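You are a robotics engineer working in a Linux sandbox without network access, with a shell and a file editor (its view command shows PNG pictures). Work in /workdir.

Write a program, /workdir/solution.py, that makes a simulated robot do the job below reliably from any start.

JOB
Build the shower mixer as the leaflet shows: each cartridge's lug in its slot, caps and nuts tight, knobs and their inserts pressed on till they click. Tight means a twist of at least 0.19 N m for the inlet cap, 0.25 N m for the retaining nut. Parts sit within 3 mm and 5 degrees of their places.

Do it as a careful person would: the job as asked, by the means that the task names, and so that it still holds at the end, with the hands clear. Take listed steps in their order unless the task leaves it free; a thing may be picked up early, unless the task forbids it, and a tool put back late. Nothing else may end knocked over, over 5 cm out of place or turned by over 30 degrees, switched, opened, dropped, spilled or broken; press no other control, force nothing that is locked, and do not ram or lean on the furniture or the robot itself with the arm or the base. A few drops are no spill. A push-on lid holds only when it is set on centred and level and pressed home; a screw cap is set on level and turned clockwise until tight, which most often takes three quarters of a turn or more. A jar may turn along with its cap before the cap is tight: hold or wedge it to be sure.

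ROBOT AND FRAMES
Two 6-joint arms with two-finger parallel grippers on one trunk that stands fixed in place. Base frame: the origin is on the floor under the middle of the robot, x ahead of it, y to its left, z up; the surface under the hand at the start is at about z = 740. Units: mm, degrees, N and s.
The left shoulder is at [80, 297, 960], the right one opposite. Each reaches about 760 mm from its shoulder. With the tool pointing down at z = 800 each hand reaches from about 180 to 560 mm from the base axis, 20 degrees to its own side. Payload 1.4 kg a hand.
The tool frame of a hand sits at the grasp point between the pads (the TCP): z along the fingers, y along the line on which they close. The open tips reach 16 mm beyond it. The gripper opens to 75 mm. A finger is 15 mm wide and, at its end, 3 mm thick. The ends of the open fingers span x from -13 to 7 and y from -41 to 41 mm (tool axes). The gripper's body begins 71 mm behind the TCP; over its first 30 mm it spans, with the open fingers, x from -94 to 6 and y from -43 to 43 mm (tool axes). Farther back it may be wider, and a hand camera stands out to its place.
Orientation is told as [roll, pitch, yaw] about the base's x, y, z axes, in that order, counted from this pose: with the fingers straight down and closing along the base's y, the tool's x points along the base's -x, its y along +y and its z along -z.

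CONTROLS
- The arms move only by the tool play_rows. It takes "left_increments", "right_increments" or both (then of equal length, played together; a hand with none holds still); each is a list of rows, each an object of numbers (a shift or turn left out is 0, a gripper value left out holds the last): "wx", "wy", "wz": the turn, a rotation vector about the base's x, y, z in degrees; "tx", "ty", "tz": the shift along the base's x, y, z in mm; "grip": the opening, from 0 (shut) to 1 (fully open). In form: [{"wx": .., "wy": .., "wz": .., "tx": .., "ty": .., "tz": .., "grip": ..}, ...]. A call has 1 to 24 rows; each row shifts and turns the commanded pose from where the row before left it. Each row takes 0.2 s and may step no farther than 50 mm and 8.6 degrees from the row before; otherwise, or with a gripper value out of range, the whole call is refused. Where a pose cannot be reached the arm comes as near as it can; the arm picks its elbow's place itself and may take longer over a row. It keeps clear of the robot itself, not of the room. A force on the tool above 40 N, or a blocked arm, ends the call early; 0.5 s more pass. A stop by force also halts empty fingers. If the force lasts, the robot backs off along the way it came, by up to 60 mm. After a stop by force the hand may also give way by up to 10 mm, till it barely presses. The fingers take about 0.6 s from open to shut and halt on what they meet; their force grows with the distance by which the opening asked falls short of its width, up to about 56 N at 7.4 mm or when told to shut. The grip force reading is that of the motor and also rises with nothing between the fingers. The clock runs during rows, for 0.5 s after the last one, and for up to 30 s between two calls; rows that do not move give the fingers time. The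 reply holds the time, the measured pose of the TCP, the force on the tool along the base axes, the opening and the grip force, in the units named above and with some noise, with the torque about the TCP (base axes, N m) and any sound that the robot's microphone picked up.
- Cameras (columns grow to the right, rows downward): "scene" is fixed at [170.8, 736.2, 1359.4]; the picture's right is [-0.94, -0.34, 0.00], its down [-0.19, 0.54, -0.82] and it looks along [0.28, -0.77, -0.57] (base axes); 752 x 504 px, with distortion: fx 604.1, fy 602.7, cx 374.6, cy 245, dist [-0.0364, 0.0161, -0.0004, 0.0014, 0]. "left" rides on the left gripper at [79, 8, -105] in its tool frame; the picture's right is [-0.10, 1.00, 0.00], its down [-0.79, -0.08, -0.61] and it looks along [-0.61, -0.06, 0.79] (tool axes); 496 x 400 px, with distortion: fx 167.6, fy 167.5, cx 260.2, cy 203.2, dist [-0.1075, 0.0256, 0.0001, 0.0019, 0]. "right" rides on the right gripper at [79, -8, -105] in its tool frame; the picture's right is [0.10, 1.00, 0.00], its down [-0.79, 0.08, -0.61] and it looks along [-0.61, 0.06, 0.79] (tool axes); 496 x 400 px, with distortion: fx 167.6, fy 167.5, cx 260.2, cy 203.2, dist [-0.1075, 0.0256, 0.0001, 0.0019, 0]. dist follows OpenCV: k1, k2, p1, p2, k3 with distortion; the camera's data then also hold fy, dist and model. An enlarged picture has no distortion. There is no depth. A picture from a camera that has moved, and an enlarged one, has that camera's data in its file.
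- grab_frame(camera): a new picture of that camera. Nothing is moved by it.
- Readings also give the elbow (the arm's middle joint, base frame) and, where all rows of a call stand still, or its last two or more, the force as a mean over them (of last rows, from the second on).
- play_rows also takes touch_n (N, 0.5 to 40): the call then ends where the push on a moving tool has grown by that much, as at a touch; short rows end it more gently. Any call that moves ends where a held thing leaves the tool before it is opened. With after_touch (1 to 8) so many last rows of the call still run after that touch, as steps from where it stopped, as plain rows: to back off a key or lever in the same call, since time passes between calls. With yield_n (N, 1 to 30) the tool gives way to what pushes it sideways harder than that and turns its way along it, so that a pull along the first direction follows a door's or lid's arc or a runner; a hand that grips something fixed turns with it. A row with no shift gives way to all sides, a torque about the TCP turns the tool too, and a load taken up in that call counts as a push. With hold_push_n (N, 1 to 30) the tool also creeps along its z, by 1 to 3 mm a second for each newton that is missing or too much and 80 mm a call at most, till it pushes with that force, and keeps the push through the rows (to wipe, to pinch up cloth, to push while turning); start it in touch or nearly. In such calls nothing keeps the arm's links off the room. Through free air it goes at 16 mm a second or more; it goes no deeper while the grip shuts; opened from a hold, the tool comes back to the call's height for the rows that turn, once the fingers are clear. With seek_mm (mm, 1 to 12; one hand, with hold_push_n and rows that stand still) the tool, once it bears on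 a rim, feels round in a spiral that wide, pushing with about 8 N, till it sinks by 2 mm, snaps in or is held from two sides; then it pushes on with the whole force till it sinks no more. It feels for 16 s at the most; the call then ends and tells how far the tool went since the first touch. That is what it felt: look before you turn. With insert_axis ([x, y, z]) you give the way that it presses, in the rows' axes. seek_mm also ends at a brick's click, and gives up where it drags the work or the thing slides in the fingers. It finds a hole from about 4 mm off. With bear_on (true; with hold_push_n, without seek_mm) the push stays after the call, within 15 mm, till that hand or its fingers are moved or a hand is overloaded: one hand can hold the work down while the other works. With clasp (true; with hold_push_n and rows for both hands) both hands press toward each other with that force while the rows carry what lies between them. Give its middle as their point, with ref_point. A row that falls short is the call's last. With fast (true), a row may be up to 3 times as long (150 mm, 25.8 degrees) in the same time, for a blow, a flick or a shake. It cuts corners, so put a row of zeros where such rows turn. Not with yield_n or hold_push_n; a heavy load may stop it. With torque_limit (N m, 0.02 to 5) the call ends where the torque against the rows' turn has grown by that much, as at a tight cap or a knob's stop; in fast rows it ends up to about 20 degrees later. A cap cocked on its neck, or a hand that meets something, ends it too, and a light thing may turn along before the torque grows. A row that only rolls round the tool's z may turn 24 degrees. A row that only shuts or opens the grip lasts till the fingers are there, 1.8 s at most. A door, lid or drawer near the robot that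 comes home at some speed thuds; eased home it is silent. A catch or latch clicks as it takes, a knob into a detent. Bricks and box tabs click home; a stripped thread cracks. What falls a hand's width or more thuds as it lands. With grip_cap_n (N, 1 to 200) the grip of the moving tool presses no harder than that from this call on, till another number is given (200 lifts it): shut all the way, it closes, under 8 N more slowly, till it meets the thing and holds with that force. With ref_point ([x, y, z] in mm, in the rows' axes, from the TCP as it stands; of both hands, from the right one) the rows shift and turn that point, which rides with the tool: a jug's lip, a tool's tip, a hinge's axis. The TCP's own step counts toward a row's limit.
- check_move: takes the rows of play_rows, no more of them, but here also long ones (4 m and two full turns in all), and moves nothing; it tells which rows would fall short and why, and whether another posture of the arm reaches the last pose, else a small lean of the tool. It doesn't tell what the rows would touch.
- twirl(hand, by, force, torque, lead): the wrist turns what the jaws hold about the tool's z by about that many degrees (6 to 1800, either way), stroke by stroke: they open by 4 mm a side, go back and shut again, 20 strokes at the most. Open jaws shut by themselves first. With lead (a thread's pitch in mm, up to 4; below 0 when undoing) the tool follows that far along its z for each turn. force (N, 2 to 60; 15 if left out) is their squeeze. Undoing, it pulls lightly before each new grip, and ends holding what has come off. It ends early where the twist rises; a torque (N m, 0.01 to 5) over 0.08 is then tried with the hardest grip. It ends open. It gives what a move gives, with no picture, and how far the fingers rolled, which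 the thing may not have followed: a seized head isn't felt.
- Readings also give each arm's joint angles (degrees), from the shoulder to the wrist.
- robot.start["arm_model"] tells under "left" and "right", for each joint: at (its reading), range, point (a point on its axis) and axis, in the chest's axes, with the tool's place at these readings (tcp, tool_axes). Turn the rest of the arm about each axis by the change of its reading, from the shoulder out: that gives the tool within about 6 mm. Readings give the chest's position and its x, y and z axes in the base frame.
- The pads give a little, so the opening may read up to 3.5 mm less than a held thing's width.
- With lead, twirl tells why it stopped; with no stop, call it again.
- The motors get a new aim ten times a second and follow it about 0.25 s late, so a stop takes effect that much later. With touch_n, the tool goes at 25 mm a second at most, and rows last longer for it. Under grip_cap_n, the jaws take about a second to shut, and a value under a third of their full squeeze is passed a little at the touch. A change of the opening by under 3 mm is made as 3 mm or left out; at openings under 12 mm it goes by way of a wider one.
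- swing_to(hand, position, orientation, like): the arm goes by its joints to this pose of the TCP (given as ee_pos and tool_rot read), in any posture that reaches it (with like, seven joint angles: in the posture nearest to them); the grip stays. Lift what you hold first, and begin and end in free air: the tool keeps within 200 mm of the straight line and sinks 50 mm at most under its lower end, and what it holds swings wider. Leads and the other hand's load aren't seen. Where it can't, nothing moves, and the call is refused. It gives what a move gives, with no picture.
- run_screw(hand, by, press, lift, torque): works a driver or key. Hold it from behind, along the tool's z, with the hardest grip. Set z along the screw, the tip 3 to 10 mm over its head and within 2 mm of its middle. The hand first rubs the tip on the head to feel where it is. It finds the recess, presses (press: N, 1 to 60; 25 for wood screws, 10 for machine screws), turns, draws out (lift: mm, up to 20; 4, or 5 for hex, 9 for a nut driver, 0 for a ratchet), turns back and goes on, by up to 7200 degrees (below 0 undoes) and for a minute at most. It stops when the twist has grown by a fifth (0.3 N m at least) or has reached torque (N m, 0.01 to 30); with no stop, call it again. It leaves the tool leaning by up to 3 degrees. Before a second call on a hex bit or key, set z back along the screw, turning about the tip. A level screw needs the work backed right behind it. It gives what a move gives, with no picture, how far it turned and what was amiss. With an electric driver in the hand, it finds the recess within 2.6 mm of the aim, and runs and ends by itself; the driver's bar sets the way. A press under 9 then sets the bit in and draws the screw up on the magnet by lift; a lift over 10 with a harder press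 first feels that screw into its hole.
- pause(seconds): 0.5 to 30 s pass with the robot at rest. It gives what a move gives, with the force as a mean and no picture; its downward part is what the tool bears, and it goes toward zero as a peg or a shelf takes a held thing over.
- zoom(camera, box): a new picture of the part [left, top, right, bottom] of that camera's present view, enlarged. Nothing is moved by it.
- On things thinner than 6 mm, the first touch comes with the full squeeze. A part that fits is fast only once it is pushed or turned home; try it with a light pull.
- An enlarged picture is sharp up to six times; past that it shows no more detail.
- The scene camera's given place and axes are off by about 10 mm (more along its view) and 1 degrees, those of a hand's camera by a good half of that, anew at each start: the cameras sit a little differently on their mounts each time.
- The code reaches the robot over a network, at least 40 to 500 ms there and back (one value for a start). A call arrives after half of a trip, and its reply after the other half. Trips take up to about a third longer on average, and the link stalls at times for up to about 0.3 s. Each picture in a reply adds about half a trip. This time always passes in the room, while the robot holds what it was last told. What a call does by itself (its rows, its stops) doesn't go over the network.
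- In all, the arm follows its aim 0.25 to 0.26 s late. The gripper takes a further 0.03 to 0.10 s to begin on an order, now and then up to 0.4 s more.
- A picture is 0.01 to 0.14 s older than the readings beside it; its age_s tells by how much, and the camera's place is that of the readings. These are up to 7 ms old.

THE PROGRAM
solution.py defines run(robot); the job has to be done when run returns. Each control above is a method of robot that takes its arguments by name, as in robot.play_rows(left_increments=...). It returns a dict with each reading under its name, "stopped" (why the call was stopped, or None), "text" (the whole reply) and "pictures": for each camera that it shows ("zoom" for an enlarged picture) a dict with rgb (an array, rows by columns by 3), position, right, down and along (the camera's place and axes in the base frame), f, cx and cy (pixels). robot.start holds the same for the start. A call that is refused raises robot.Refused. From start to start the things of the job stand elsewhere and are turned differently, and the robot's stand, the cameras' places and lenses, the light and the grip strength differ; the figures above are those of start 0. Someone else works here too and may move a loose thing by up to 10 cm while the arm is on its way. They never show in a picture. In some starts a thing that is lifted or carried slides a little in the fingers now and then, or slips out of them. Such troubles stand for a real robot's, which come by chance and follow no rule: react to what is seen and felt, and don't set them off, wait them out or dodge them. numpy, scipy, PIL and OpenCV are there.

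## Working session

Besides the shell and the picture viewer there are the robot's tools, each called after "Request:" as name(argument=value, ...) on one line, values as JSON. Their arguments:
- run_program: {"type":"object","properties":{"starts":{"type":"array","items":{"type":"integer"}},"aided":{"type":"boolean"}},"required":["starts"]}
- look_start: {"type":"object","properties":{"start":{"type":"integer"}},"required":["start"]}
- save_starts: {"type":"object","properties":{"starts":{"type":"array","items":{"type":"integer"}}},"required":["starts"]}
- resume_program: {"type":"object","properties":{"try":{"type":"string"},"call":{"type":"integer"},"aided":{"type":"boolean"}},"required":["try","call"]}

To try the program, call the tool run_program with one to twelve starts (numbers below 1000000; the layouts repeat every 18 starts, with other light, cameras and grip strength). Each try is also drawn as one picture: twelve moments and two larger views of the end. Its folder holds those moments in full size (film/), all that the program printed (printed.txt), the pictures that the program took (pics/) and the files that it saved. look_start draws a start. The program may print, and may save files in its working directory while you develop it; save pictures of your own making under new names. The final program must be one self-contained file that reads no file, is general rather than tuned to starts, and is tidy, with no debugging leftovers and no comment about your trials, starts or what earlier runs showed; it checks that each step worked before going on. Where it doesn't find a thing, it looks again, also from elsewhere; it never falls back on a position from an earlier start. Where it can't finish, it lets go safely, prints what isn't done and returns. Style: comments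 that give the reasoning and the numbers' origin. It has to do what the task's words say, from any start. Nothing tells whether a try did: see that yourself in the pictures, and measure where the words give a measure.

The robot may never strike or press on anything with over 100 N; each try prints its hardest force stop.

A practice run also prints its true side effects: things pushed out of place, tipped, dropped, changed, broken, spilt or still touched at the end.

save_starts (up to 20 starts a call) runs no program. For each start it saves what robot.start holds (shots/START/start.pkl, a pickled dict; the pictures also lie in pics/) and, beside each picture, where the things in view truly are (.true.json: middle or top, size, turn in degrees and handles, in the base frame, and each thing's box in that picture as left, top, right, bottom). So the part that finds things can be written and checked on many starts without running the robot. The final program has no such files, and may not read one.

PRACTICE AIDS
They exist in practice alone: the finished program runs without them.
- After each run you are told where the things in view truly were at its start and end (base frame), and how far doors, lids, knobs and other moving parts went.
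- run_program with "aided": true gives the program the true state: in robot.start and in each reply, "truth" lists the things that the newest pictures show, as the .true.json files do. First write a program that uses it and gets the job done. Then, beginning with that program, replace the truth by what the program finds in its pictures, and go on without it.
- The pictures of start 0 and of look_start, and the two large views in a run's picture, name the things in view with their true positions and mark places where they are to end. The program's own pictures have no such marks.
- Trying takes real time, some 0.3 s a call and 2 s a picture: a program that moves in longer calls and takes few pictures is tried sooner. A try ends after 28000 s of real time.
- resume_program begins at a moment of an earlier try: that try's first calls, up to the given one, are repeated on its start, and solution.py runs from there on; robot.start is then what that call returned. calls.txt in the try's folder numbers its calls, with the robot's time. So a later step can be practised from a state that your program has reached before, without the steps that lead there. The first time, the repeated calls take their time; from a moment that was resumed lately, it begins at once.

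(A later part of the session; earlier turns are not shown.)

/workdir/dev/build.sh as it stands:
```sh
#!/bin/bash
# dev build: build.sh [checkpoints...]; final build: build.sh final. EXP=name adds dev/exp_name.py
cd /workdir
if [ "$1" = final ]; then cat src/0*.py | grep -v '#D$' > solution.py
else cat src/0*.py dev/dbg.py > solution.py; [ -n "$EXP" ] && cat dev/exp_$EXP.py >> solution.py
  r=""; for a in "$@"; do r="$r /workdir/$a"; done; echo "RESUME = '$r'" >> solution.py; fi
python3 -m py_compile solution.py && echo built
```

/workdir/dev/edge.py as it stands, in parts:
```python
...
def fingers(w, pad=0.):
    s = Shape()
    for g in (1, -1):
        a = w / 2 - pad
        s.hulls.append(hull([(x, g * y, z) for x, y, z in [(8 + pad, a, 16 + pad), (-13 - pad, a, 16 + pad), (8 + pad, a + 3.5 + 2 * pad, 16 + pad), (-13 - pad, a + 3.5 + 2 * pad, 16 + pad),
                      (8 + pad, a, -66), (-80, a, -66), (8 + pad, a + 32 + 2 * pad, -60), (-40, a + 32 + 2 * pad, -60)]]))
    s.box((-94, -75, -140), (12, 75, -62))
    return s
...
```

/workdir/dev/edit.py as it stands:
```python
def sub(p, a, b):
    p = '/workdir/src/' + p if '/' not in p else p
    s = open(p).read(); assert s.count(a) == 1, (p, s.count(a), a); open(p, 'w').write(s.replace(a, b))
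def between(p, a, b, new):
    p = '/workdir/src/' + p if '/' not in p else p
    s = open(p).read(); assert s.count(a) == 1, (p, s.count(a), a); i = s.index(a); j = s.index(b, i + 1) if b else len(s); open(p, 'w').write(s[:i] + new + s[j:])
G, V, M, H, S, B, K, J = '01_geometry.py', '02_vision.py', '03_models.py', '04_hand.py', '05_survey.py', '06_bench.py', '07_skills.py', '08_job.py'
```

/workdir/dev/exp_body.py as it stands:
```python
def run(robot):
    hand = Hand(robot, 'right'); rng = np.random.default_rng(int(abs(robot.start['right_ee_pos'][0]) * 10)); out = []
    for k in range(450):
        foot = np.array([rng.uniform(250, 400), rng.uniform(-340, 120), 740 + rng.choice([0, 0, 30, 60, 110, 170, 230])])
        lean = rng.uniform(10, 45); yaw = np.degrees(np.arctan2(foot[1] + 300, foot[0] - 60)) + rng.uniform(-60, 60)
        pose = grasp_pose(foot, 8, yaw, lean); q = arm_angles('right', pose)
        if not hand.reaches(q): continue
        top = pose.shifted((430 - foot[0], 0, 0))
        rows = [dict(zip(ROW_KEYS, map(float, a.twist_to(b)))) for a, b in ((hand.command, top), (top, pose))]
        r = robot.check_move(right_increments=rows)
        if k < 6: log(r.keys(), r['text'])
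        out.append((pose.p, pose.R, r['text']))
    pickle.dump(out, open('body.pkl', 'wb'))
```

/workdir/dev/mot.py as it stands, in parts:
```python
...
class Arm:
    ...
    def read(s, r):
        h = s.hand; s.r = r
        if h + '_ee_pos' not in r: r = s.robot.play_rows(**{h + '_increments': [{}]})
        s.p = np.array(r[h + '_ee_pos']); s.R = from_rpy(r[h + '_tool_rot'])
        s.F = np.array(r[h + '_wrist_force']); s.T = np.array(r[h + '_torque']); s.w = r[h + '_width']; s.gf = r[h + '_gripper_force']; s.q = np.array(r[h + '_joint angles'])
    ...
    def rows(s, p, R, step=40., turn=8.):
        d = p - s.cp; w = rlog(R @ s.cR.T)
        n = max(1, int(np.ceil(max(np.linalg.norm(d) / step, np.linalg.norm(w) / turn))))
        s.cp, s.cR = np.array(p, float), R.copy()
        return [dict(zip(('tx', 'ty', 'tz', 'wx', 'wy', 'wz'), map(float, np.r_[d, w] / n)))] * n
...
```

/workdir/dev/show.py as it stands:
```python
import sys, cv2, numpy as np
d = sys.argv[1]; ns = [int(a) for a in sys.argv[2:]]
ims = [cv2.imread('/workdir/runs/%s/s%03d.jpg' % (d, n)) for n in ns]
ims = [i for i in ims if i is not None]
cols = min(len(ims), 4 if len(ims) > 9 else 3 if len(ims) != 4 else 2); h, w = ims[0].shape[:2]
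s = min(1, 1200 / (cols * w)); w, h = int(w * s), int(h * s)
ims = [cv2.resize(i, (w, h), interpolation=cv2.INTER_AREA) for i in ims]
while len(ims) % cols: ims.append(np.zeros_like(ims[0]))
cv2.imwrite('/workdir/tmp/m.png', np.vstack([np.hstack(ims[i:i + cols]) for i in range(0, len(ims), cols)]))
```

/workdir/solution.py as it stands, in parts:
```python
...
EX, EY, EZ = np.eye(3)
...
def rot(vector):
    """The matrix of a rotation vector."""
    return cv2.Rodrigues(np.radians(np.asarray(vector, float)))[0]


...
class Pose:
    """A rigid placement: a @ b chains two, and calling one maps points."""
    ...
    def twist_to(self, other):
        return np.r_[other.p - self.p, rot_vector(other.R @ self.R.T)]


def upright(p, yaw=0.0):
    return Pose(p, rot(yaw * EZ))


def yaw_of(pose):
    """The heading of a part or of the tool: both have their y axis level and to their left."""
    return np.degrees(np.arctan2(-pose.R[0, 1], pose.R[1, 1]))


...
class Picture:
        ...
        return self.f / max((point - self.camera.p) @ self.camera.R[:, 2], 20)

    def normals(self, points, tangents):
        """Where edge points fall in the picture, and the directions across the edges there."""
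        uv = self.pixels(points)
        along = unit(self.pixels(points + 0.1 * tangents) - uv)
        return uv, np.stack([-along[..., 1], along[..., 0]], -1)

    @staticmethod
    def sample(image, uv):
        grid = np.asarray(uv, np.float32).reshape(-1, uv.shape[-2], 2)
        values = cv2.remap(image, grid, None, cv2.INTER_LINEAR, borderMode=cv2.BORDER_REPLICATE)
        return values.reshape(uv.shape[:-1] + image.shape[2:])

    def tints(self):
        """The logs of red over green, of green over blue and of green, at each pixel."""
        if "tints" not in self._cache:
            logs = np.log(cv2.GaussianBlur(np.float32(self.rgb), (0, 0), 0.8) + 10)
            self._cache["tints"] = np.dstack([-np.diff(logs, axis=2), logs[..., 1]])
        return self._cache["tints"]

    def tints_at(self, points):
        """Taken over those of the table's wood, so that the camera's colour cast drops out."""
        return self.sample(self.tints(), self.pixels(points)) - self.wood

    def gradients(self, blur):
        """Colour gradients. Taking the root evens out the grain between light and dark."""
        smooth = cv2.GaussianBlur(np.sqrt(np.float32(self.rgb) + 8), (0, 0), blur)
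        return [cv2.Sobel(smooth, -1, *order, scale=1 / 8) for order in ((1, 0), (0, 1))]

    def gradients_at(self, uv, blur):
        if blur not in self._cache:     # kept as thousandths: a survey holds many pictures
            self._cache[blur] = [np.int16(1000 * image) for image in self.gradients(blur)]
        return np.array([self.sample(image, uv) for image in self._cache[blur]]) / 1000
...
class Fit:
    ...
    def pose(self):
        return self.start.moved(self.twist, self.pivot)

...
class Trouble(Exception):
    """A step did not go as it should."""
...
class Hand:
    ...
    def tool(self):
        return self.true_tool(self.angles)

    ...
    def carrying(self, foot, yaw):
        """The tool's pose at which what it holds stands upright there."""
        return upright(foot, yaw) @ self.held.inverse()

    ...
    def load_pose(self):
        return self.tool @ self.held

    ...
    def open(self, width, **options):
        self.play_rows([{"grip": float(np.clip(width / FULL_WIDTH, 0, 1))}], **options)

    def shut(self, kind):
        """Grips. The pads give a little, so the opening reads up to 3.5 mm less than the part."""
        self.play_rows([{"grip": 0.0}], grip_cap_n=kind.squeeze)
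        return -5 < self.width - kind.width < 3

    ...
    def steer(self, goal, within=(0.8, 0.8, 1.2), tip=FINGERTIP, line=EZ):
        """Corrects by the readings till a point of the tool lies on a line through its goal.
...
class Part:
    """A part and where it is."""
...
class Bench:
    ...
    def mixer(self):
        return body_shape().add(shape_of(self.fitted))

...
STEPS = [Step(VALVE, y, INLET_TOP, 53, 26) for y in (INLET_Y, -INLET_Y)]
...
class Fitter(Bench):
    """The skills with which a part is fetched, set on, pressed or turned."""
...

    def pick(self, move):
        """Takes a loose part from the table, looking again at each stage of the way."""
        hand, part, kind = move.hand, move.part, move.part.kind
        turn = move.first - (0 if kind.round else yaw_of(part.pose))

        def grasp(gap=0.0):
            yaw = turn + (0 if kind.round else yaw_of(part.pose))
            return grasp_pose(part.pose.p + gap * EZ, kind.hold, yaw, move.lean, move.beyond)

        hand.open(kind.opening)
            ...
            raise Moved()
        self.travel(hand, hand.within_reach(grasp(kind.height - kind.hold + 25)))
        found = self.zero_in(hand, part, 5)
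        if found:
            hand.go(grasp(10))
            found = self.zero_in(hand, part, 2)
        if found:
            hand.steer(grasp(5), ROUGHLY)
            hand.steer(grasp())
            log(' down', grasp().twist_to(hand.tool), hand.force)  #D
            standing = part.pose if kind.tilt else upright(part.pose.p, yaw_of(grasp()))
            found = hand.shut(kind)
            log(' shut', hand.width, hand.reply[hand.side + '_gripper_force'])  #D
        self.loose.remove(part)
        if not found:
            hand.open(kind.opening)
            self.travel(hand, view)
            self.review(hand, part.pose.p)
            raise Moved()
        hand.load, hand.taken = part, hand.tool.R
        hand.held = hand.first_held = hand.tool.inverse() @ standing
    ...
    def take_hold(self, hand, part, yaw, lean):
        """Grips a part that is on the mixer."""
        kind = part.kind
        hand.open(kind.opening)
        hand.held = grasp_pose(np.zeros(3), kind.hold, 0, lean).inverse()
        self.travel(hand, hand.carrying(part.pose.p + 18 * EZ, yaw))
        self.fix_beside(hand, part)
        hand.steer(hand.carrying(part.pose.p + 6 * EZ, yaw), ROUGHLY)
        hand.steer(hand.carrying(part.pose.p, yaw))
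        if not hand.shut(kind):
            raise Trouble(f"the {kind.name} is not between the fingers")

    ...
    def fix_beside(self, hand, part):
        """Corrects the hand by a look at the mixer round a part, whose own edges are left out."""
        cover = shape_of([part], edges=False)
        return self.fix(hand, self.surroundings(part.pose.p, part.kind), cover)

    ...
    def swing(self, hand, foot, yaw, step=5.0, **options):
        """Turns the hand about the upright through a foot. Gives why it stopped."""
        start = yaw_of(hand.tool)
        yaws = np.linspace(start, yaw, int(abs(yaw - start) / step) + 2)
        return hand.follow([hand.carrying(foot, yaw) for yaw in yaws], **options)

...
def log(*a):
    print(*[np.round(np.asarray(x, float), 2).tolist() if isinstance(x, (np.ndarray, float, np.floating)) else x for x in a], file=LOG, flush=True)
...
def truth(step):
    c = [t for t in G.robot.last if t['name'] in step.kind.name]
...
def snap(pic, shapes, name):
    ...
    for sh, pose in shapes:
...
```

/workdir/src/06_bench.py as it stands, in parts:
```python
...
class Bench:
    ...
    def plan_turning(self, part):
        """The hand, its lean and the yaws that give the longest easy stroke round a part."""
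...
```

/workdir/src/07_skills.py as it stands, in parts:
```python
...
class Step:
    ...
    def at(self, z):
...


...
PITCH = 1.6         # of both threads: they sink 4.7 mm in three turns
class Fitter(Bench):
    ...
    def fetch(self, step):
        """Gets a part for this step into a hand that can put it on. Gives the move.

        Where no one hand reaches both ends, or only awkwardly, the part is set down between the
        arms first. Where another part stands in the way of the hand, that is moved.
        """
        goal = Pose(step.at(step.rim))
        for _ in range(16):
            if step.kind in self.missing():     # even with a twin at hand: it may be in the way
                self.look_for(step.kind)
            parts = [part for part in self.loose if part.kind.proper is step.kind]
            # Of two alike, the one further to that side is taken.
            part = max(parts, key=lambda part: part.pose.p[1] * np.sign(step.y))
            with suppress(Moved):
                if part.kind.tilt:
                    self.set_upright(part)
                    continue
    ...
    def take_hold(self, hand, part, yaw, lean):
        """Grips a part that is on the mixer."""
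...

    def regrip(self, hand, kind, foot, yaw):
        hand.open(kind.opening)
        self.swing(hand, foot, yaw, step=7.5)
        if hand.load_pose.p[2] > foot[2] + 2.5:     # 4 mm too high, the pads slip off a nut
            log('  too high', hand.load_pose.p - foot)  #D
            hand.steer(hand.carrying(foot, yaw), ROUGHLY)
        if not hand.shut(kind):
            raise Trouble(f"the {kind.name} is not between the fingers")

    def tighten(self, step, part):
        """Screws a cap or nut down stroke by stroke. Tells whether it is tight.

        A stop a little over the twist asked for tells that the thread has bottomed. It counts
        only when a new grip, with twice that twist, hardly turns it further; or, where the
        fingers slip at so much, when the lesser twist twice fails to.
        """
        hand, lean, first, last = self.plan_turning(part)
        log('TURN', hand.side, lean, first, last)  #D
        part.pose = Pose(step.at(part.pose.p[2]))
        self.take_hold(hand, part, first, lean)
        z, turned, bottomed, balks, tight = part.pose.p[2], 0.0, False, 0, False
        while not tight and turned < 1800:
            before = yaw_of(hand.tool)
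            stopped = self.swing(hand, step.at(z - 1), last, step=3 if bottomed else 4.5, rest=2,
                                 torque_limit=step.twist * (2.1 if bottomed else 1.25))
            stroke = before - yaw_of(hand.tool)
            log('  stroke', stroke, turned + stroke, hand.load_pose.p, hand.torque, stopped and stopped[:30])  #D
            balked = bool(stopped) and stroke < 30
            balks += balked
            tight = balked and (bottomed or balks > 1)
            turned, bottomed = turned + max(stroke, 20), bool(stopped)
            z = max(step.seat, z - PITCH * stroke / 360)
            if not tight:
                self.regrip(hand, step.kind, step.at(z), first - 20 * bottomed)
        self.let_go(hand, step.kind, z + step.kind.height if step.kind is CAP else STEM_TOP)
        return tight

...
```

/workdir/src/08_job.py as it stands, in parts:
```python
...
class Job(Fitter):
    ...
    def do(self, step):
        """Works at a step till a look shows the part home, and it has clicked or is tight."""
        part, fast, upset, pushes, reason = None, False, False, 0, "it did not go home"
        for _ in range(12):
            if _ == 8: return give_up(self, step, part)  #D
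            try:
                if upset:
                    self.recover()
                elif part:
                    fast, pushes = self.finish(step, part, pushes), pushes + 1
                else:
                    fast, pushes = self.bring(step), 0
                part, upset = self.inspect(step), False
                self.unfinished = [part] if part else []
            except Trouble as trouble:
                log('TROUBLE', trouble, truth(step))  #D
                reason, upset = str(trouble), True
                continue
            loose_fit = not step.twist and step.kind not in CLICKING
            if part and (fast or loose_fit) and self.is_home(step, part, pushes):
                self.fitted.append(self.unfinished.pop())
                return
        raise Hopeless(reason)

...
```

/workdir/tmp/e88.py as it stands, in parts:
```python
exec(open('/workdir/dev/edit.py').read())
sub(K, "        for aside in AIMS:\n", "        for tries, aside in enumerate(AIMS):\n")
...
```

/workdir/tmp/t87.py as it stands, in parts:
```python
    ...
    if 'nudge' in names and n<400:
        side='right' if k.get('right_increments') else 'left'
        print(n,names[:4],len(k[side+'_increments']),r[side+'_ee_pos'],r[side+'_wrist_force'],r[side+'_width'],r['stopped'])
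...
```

```bash
cd /workdir; python3 - <<'EOF'
import pickle, numpy as np
np.set_printoptions(precision=1,suppress=True,linewidth=200)
f=open('runs/080_start59/trace.pkl','rb'); rows=[]
try:
    while True: rows.append(pickle.load(f))
except EOFError: pass
for i,(n,names,k,r) in enumerate(rows):
    if r['stopped'] and '40 N' in r['stopped']:
        for j in (i-1,i): q=rows[j][3]; print(rows[j][0], q['right_ee_pos'], q['right_tool_rot'], q['right_joint angles'], q['right_wrist_force'], q['right_torque'])
        A=np.array([[row.get(a,0) for a in ("tx","ty","tz","wx","wy","wz")] for row in k['right_increments']]); print(np.cumsum(A,0)[[5,9,12,15,17]])
exec(open('dev/edit.py').read())
sub(K, '''    def pick(self, move):
''', '''    @staticmethod
    def grip_at(hand, kind, goal):
        """Steers to a pose and grips there. Tells whether such a part is between the fingers.

        As the fingers start, a joint that was about to slip may do so, and the hand jumps by up
        to 4 mm. The tips would then squeeze a small part out like a pip. So they close in stages.
        """
        for clearance in (11, 8, 5):
            hand.steer(goal)
            before = hand.tool.p
            hand.open(kind.width + clearance)
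            log(' stage', clearance, hand.tool.p - before, goal.twist_to(hand.tool))  #D
            if np.linalg.norm(hand.tool.p - before) < 1:
                break
        return hand.shut(kind)

    def pick(self, move):
''')
sub(K, '''            hand.steer(grasp())
            log(' down', grasp().twist_to(hand.tool), hand.force)  #D
            standing = part.pose if kind.tilt else upright(part.pose.p, yaw_of(grasp()))
            found = hand.shut(kind)
''', '''            standing = part.pose if kind.tilt else upright(part.pose.p, yaw_of(grasp()))
            found = self.grip_at(hand, kind, grasp())
''')
sub(K, '''        hand.steer(hand.carrying(part.pose.p, yaw))
        if not hand.shut(kind):
''', '''        if not self.grip_at(hand, kind, hand.carrying(part.pose.p, yaw)):
''')
EOF
cat > dev/exp_nut.py <<'EOF'

def _regrip(self, hand, kind, foot, yaw):
    hand.open(kind.opening)
    self.swing(hand, foot, yaw, step=7.5)
    frame = rot(yaw * EZ)
    a = (hand.load_pose.p - foot) @ frame
    pic = self.fix_beside(hand, Part(kind, Pose(foot)))
    log('  REGRIP est', a, 'seen', (hand.load_pose.p - foot) @ frame, foot[2], truth(STEPS[9]))
    snap(pic, [(self.mixer(), Pose()), (kind.shape, Pose(foot))], 'regrip')
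    if not self.grip_at(hand, kind, hand.carrying(foot, yaw)):
        raise Trouble(f"the {kind.name} is not between the fingers")
    log('  held', (hand.load_pose.p - foot) @ frame, hand.width)
Fitter.regrip = _regrip
EOF
EXP=nut dev/build.sh runs/080_start74/ck9.pkl; echo "STOP = 10" >> solution.py
```

```text
272 [571.4, -153.6, 812.5] [2.0, -23.8, 12.7] [15.5, 53.4, 0.0, 65.8, 36.9, 89.1, 2.6] [-0.5, 0.2, 5.4] [-0.01, 0.02, 0.03]
273 [571.3, -153.6, 810.9] [1.3, -23.6, 3.9] [16.2, 53.8, 0.0, 65.4, 37.4, 93.6, 11.3] [-0.1, -0.6, 3.1] [-0.02, -0.04, 0.03]
[[-37.4  -8.6 -35.   -2.5   9.1   0.2]
 [-36.8  -7.7 -35.   -4.    8.8  -8.5]
 [-36.4  -7.5 -34.9  -4.5   8.6 -11.4]
 [-37.4  -8.3 -35.   -3.    9.   -2.7]
 [-37.4  -8.9 -35.   -2.1   9.2   3.1]]
built
```

Request:
resume_program(try="080_start74", call=803, aided=true)

```text
start 74: the program ran to its end; ended at 1942 s after 247 calls; force stops 0; side effects: none; picture: runs/082_start74/film.png
truly, at the start (base frame, mm): check valve middle [383.0, -52.0, 748.0], turned 134.0 degrees; inlet filter middle [517.0, -127.0, 747.0], turned 18.0 degrees; check valve middle [350.0, 176.0, 748.0], turned 57.0 degrees; inlet filter middle [520.0, -239.0, 747.0], turned -59.0 degrees; thermostatic cartridge middle [395.0, 220.0, 780.0], turned 21.0 degrees; trim sleeve middle [476.0, 272.0, 761.0], turned 0.0 degrees; diverter cartridge middle [637.0, -74.0, 774.0], turned 73.0 degrees; trim sleeve middle [604.0, -161.0, 761.0], turned -96.0 degrees; temperature stop ring middle [384.0, 340.0, 745.0], turned -174.0 degrees; face plate middle [453.0, 51.0, 744.0], turned -87.0 degrees; inlet cap middle [637.0, 87.0, 750.0], turned -122.0 degrees; inlet cap middle [369.0, -100.0, 750.0], turned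 26.0 degrees; retaining nut middle [583.0, 232.0, 746.0], turned -156.0 degrees; temperature knob middle [336.0, 259.0, 756.0], turned -166.0 degrees; knob insert middle [394.0, 279.0, 748.0], turned 153.0 degrees; retaining nut middle [355.0, -208.0, 746.0], turned -148.0 degrees
truly, at the end (base frame, mm): check valve middle [570.0, -54.0, 774.0], turned 124.0 degrees; inlet filter middle [571.0, 134.0, 788.0], turned 52.0 degrees; check valve middle [571.0, 134.0, 774.0], turned 60.0 degrees; inlet filter middle [571.0, -54.0, 788.0], turned -38.0 degrees; thermostatic cartridge middle [568.0, 77.0, 806.0], turned -88.0 degrees; trim sleeve middle [476.0, 272.0, 761.0], turned 0.0 degrees; diverter cartridge middle [568.0, 3.0, 812.0], turned -91.0 degrees; trim sleeve middle [604.0, -161.0, 761.0], turned -96.0 degrees; temperature stop ring middle [384.0, 340.0, 745.0], turned -174.0 degrees; face plate middle [453.0, 51.0, 744.0], turned -87.0 degrees; inlet cap middle [570.0, 134.0, 799.0], turned -135.0 degrees; inlet cap middle [570.0, -54.0, 799.0], turned 16.0 degrees; retaining nut middle [570.0, 77.0, 804.0], turned -174.0 degrees; temperature knob middle [336.0, 259.0, 756.0], turned -166.0 degrees; knob insert middle [394.0, 279.0, 748.0], turned 153.0 degrees; retaining nut middle [570.0, 3.0, 804.0], turned -134.0 degrees
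```

```bash
cd /workdir; r=$(ls -d runs/0* | tail -1); echo $r; grep -a -E "REGRIP|held|stroke|TURN|TROUBLE|inspect|UNSTEER|POOR|Error" $r/log.txt | sed 's/ T \[570, 77[^ ]* [^ ]*//' | cut -c1-135
```

```text
runs/082_start74
 inspect 0.76 [-0.19, -0.18, 5.52] 0.25 [570, 3, 62.0]/-158.0/0
TURN right 44 80.07 -19.93
  stroke 99.8 99.8 [-2.96, -32.47, 61.99] [0.45, -0.05, -0.02] None
  REGRIP est [3.9, -4.89, 10.81] seen [4.17, -5.79, 12.51] 62.48 [570, 3, 61.0]/102.0/0
  held [-0.81, 1.95, 0.08] 36.5
  stroke 99.65 199.44 [-4.52, -31.73, 60.68] [0.3, -0.04, 0.03] None
  REGRIP est [3.34, -4.01, 6.92] seen [3.61, -5.79, 8.16] 62.04 [570, 3, 61.0]/6.0/0
  held [-0.4, 1.03, 0.15] 36.5
  stroke 99.42 298.86 [-3.41, -32.48, 60.18] [0.36, -0.06, 0.03] None
  REGRIP est [2.33, -4.36, 6.21] seen [2.03, -3.84, 4.56] 61.59 [570, 3, 60.0]/-83.0/0
  held [-0.94, 1.06, 0.88] 36.5
  stroke 99.5 398.36 [-3.95, -32.21, 60.21] [0.39, -0.1, -0.01] None
  REGRIP est [2.73, -5.95, 5.08] seen [3.86, -7.91, 8.0] 61.15 [570, 3, 60.0]/-172.0/0
  held [0.41, 0.76, -0.12] 37.7
  stroke 99.63 497.99 [-5.03, -31.94, 58.41] [0.26, -0.03, 0.02] None
  REGRIP est [1.92, -2.9, 3.43] seen [3.15, -4.48, 5.17] 60.71 [570, 3, 60.0]/96.0/0
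  held [-0.58, 1.77, 0.49] 36.5
  stroke 99.85 597.84 [-4.65, -32.17, 58.53] [0.25, -0.04, -0.02] None
  REGRIP est [1.49, -2.77, 4.99] seen [2.16, -4.58, 6.89] 60.27 [570, 3, 59.0]/5.0/0
TROUBLE the retaining nut is not between the fingers [570, 3, 59.0]/23.0/0
 inspect 0.76 [-0.4, -0.12, 3.59] 0.57 [570, 3, 59.0]/23.0/0
TURN right 44 79.88 -20.12
  stroke 99.44 99.44 [-3.15, -33.18, 57.93] [-0.01, 0.01, 0.08] None
  REGRIP est [0.96, -0.6, 2.68] seen [1.54, -1.28, 3.58] 60.55 [570, 3, 59.0]/-76.0/0
  held [0.83, 1.4, -1.92] 36.8
  stroke 98.82 198.26 [-3.23, -32.76, 57.39] [-0.01, 0.01, 0.09] None
  REGRIP est [-0.08, 0.44, 3.02] seen [-0.13, -0.15, 3.82] 60.11 [570, 3, 58.0]/-172.0/0
  held [-0.57, 1.74, -1.67] 36.5
  stroke 99.04 297.3 [-5.33, -31.73, 57.13] [0.28, -0.07, 0.06] None
  REGRIP est [-0.22, -0.14, 3.65] seen [0.26, -1.64, 5.32] 59.67 [570, 3, 58.0]/97.0/0
  held [-1.22, 0.52, 0.54] 36.5
  stroke 99.0 396.3 [-4.38, -32.73, 57.23] [0.07, 0.01, 0.03] None
  REGRIP est [0.53, -0.02, 4.17] seen [0.56, -1.15, 5.04] 59.23 [570, 3, 58.0]/8.0/0
  held [-0.26, 1.05, 0.1] 36.8
  stroke 99.22 495.52 [-2.99, -33.06, 57.8] [0.04, 0.02, 0.04] None
  REGRIP est [0.52, 0.32, 1.37] seen [-0.0, -1.59, 2.41] 58.79 [570, 3, 57.0]/-81.0/0
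  held [-0.58, 1.03, 0.02] 36.5
  stroke 55.27 550.78 [-2.56, -34.8, 58.65] [-0.01, -0.03, -0.18] stopped in row 14 (right hand)
  REGRIP est [-0.16, 0.86, -1.37] seen [0.81, 2.25, -1.68] 58.54 [570, 3, 57.0]/-130.0/0
  held [-0.43, 2.13, -0.19] 36.5
  stroke 14.87 565.66 [-1.49, -35.37, 58.76] [0.06, 0.1, -0.07] stopped in row 7 (right hand):
 inspect 0.77 [-0.64, -0.36, 1.57] 0.13 [570, 3, 57.0]/-134.0/0
    if k == STOP: raise RuntimeError('dev stop')
RuntimeError: dev stop
```

```bash
cd /workdir; grep -a -B8 "TROUBLE" runs/082_start74/log.txt | cut -c1-135; python3 - <<'EOF'
import pickle, numpy as np
f=open('runs/082_start74/trace.pkl','rb'); rows=[]
try:
    while True: rows.append(pickle.load(f))
except EOFError: pass
for i,(n,names,k,r) in enumerate(rows):
    if 'shut' in names and 'right_increments' in k and r['right_width']<30:
        for n,names,k,r in rows[i-3:i+2]: print(n,[x for x in names if x[:4]!='play'][:2], r['right_width'], r['right_ee_pos'], r['right_tool_rot'], r['right_joint angles'], r['right_wrist_force'])
EOF
n=$(grep -a -B8 "TROUBLE" runs/082_start74/log.txt | grep -a -o "\[s[0-9]*" | tr -d '[s'); python3 dev/show.py 082_start74 $((n-1)) $n
```

```text
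 stage 11 [0.08, 0.35, 0.22] [0.13, 0.94, 0.58, -0.16, -0.08, 0.12]
  held [-0.58, 1.77, 0.49] 36.5
  stroke 99.85 597.84 [-4.65, -32.17, 58.53] [0.25, -0.04, -0.02] None
 fix right 0.58 1032 [0.13, 0.3, 0.94, -0.05, 0.17, 0.19]
  REGRIP est [1.49, -2.77, 4.99] seen [2.16, -4.58, 6.89] 60.27 T [570, 77, 57.0]/-174.0/0 [570, 3, 59.0]/5.0/0
    [s12]
   steered 7 [-0.78, -0.31, -1.28] 0.32
 stage 11 [0.29, -0.38, 0.01] [1.0, -0.08, 1.27, 0.04, -0.32, -0.03]
TROUBLE the retaining nut is not between the fingers T [570, 77, 57.0]/-174.0/0 [570, 3, 59.0]/23.0/0
936 ['inch', 'steer'] 54.5 [572.7, -11.5, 817.6] [2.2, -42.1, 78.9] [22.6, 67.5, 0.0, 41.6, 46.3, 54.6, -49.1] [0.9, -0.3, -0.5]
937 ['inch', 'steer'] 54.5 [572.6, -11.2, 817.2] [2.3, -42.1, 78.8] [22.6, 67.6, 0.0, 41.4, 46.4, 54.7, -49.1] [-1.2, -1.5, 0.6]
938 ['open', 'grip_at'] 49.6 [572.9, -11.6, 817.2] [2.3, -42.1, 78.8] [22.6, 67.6, 0.0, 41.4, 46.4, 54.7, -49.1] [-1.4, -0.5, 1.0]
939 ['shut', 'grip_at'] 0.0 [576.1, -13.9, 823.3] [1.9, -42.3, 78.7] [22.3, 67.5, 0.0, 40.4, 47.1, 54.6, -49.1] [-2.3, -0.7, 0.4]
940 ['open', 'recover'] 15.9 [582.7, -15.1, 824.3] [-0.3, -42.5, 79.7] [22.1, 67.3, 0.0, 40.8, 45.5, 55.4, -49.1] [0.0, -0.4, 1.1]
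```

View /workdir/tmp/m.png

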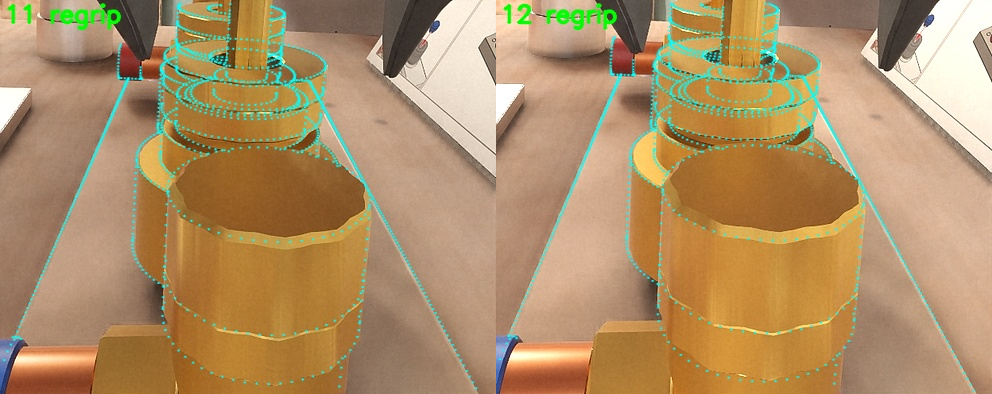

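```bash
cd /workdir; python3 - <<'EOF'
exec(open('dev/edit.py').read())
between(K, '    def regrip(', '    def tighten(', '''    def regrip(self, hand, kind, foot, yaw):
        """Takes a new hold at another yaw. The turn alone can leave the hand 10 mm too high."""
        hand.open(kind.opening)
        self.swing(hand, foot, yaw, step=7.5)
        self.fix_beside(hand, Part(kind, Pose(foot)))
        if not self.grip_at(hand, kind, hand.carrying(foot, yaw)):
            raise Trouble(f"the {kind.name} is not between the fingers")

''')
sub(K, '''        hand, lean, first, last = self.plan_turning(part)
        log('TURN', hand.side, lean, first, last)  #D
        part.pose = Pose(step.at(part.pose.p[2]))
        self.take_hold(hand, part, first, lean)
''', '''        # It looks a millimetre higher than it is, and on a nut's corners the pads need another.
        part.pose = Pose(step.at(part.pose.p[2] - 2))
        hand, lean, first, last = self.plan_turning(part)
        log('TURN', hand.side, lean, first, last)  #D
        self.take_hold(hand, part, first, lean)
''')
sub(K, "z = max(step.seat, z - PITCH * stroke / 360)", "z = max(step.seat - 1, z - PITCH * stroke / 360)")
sub(K, "self.swing(hand, step.at(z - 1), last,", "self.swing(hand, step.at(z - 0.5), last,")
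sub(J, "        for _ in range(12):\n            if _ == 8:", "        for _ in range(16):\n            if _ == 12:")
EOF
sed -n '/def regrip/,/def find_lug/p' src/07_skills.py; cp -r src old/src_083; dev/build.sh
```

```text
    def regrip(self, hand, kind, foot, yaw):
        """Takes a new hold at another yaw. The turn alone can leave the hand 10 mm too high."""
        hand.open(kind.opening)
        self.swing(hand, foot, yaw, step=7.5)
        self.fix_beside(hand, Part(kind, Pose(foot)))
        if not self.grip_at(hand, kind, hand.carrying(foot, yaw)):
            raise Trouble(f"the {kind.name} is not between the fingers")

    def tighten(self, step, part):
        """Screws a cap or nut down stroke by stroke. Tells whether it is tight.

        A stop a little over the twist asked for tells that the thread has bottomed. It counts
        only when a new grip, with twice that twist, hardly turns it further; or, where the
        fingers slip at so much, when the lesser twist twice fails to.
        """
        # It looks a millimetre higher than it is, and on a nut's corners the pads need another.
        part.pose = Pose(step.at(part.pose.p[2] - 2))
        hand, lean, first, last = self.plan_turning(part)
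        log('TURN', hand.side, lean, first, last)  #D
        self.take_hold(hand, part, first, lean)
        z, turned, bottomed, balks, tight = part.pose.p[2], 0.0, False, 0, False
        while not tight and turned < 1800:
            before = yaw_of(hand.tool)
            stopped = self.swing(hand, step.at(z - 0.5), last, step=3 if bottomed else 4.5, rest=2,
                                 torque_limit=step.twist * (2.1 if bottomed else 1.25))
            stroke = before - yaw_of(hand.tool)
            log('  stroke', stroke, turned + stroke, hand.load_pose.p, hand.torque, stopped and stopped[:30])  #D
            balked = bool(stopped) and stroke < 30
            balks += balked
            tight = balked and (bottomed or balks > 1)
            turned, bottomed = turned + max(stroke, 20), bool(stopped)
            z = max(step.seat - 1, z - PITCH * stroke / 360)
            if not tight:
                self.regrip(hand, step.kind, step.at(z), first - 20 * bottomed)
        self.let_go(hand, step.kind, z + step.kind.height if step.kind is CAP else STEM_TOP)
        return tight

    def find_lug(self, hand, step, z):
built
```

```bash
cd /workdir && ls -la solution.py src/ && wc -l src/*.py && tail -5 solution.py && ls runs | tail -5
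```

```text
-rw-r--r-- 1 agent agent 132052 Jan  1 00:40 solution.py

src/:
total 152
drwxr-xr-x  2 agent agent  4096 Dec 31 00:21 .
drwxr-xr-x 11 agent agent  4096 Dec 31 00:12 ..
-rw-r--r--  1 agent agent  5555 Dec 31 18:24 01_geometry.py
-rw-r--r--  1 agent agent 17291 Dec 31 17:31 02_vision.py
-rw-r--r--  1 agent agent 10156 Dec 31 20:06 03_models.py
-rw-r--r--  1 agent agent 20805 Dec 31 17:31 04_hand.py
-rw-r--r--  1 agent agent 10919 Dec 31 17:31 05_survey.py
-rw-r--r--  1 agent agent 21930 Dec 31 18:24 06_bench.py
-rw-r--r--  1 agent agent 28791 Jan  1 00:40 07_skills.py
-rw-r--r--  1 agent agent 11025 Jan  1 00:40 08_job.py
   147 src/01_geometry.py
   331 src/02_vision.py
   177 src/03_models.py
   411 src/04_hand.py
   226 src/05_survey.py
   417 src/06_bench.py
   544 src/07_skills.py
   215 src/08_job.py
  2468 total
        else: Job(robot).build()
        log('ALL DONE', G.robot.n, G.robot.t)
    except Exception:
        import traceback; log('END', traceback.format_exc())
RESUME = ''
080_start61
080_start65
080_start74
081_start61
082_start74
```

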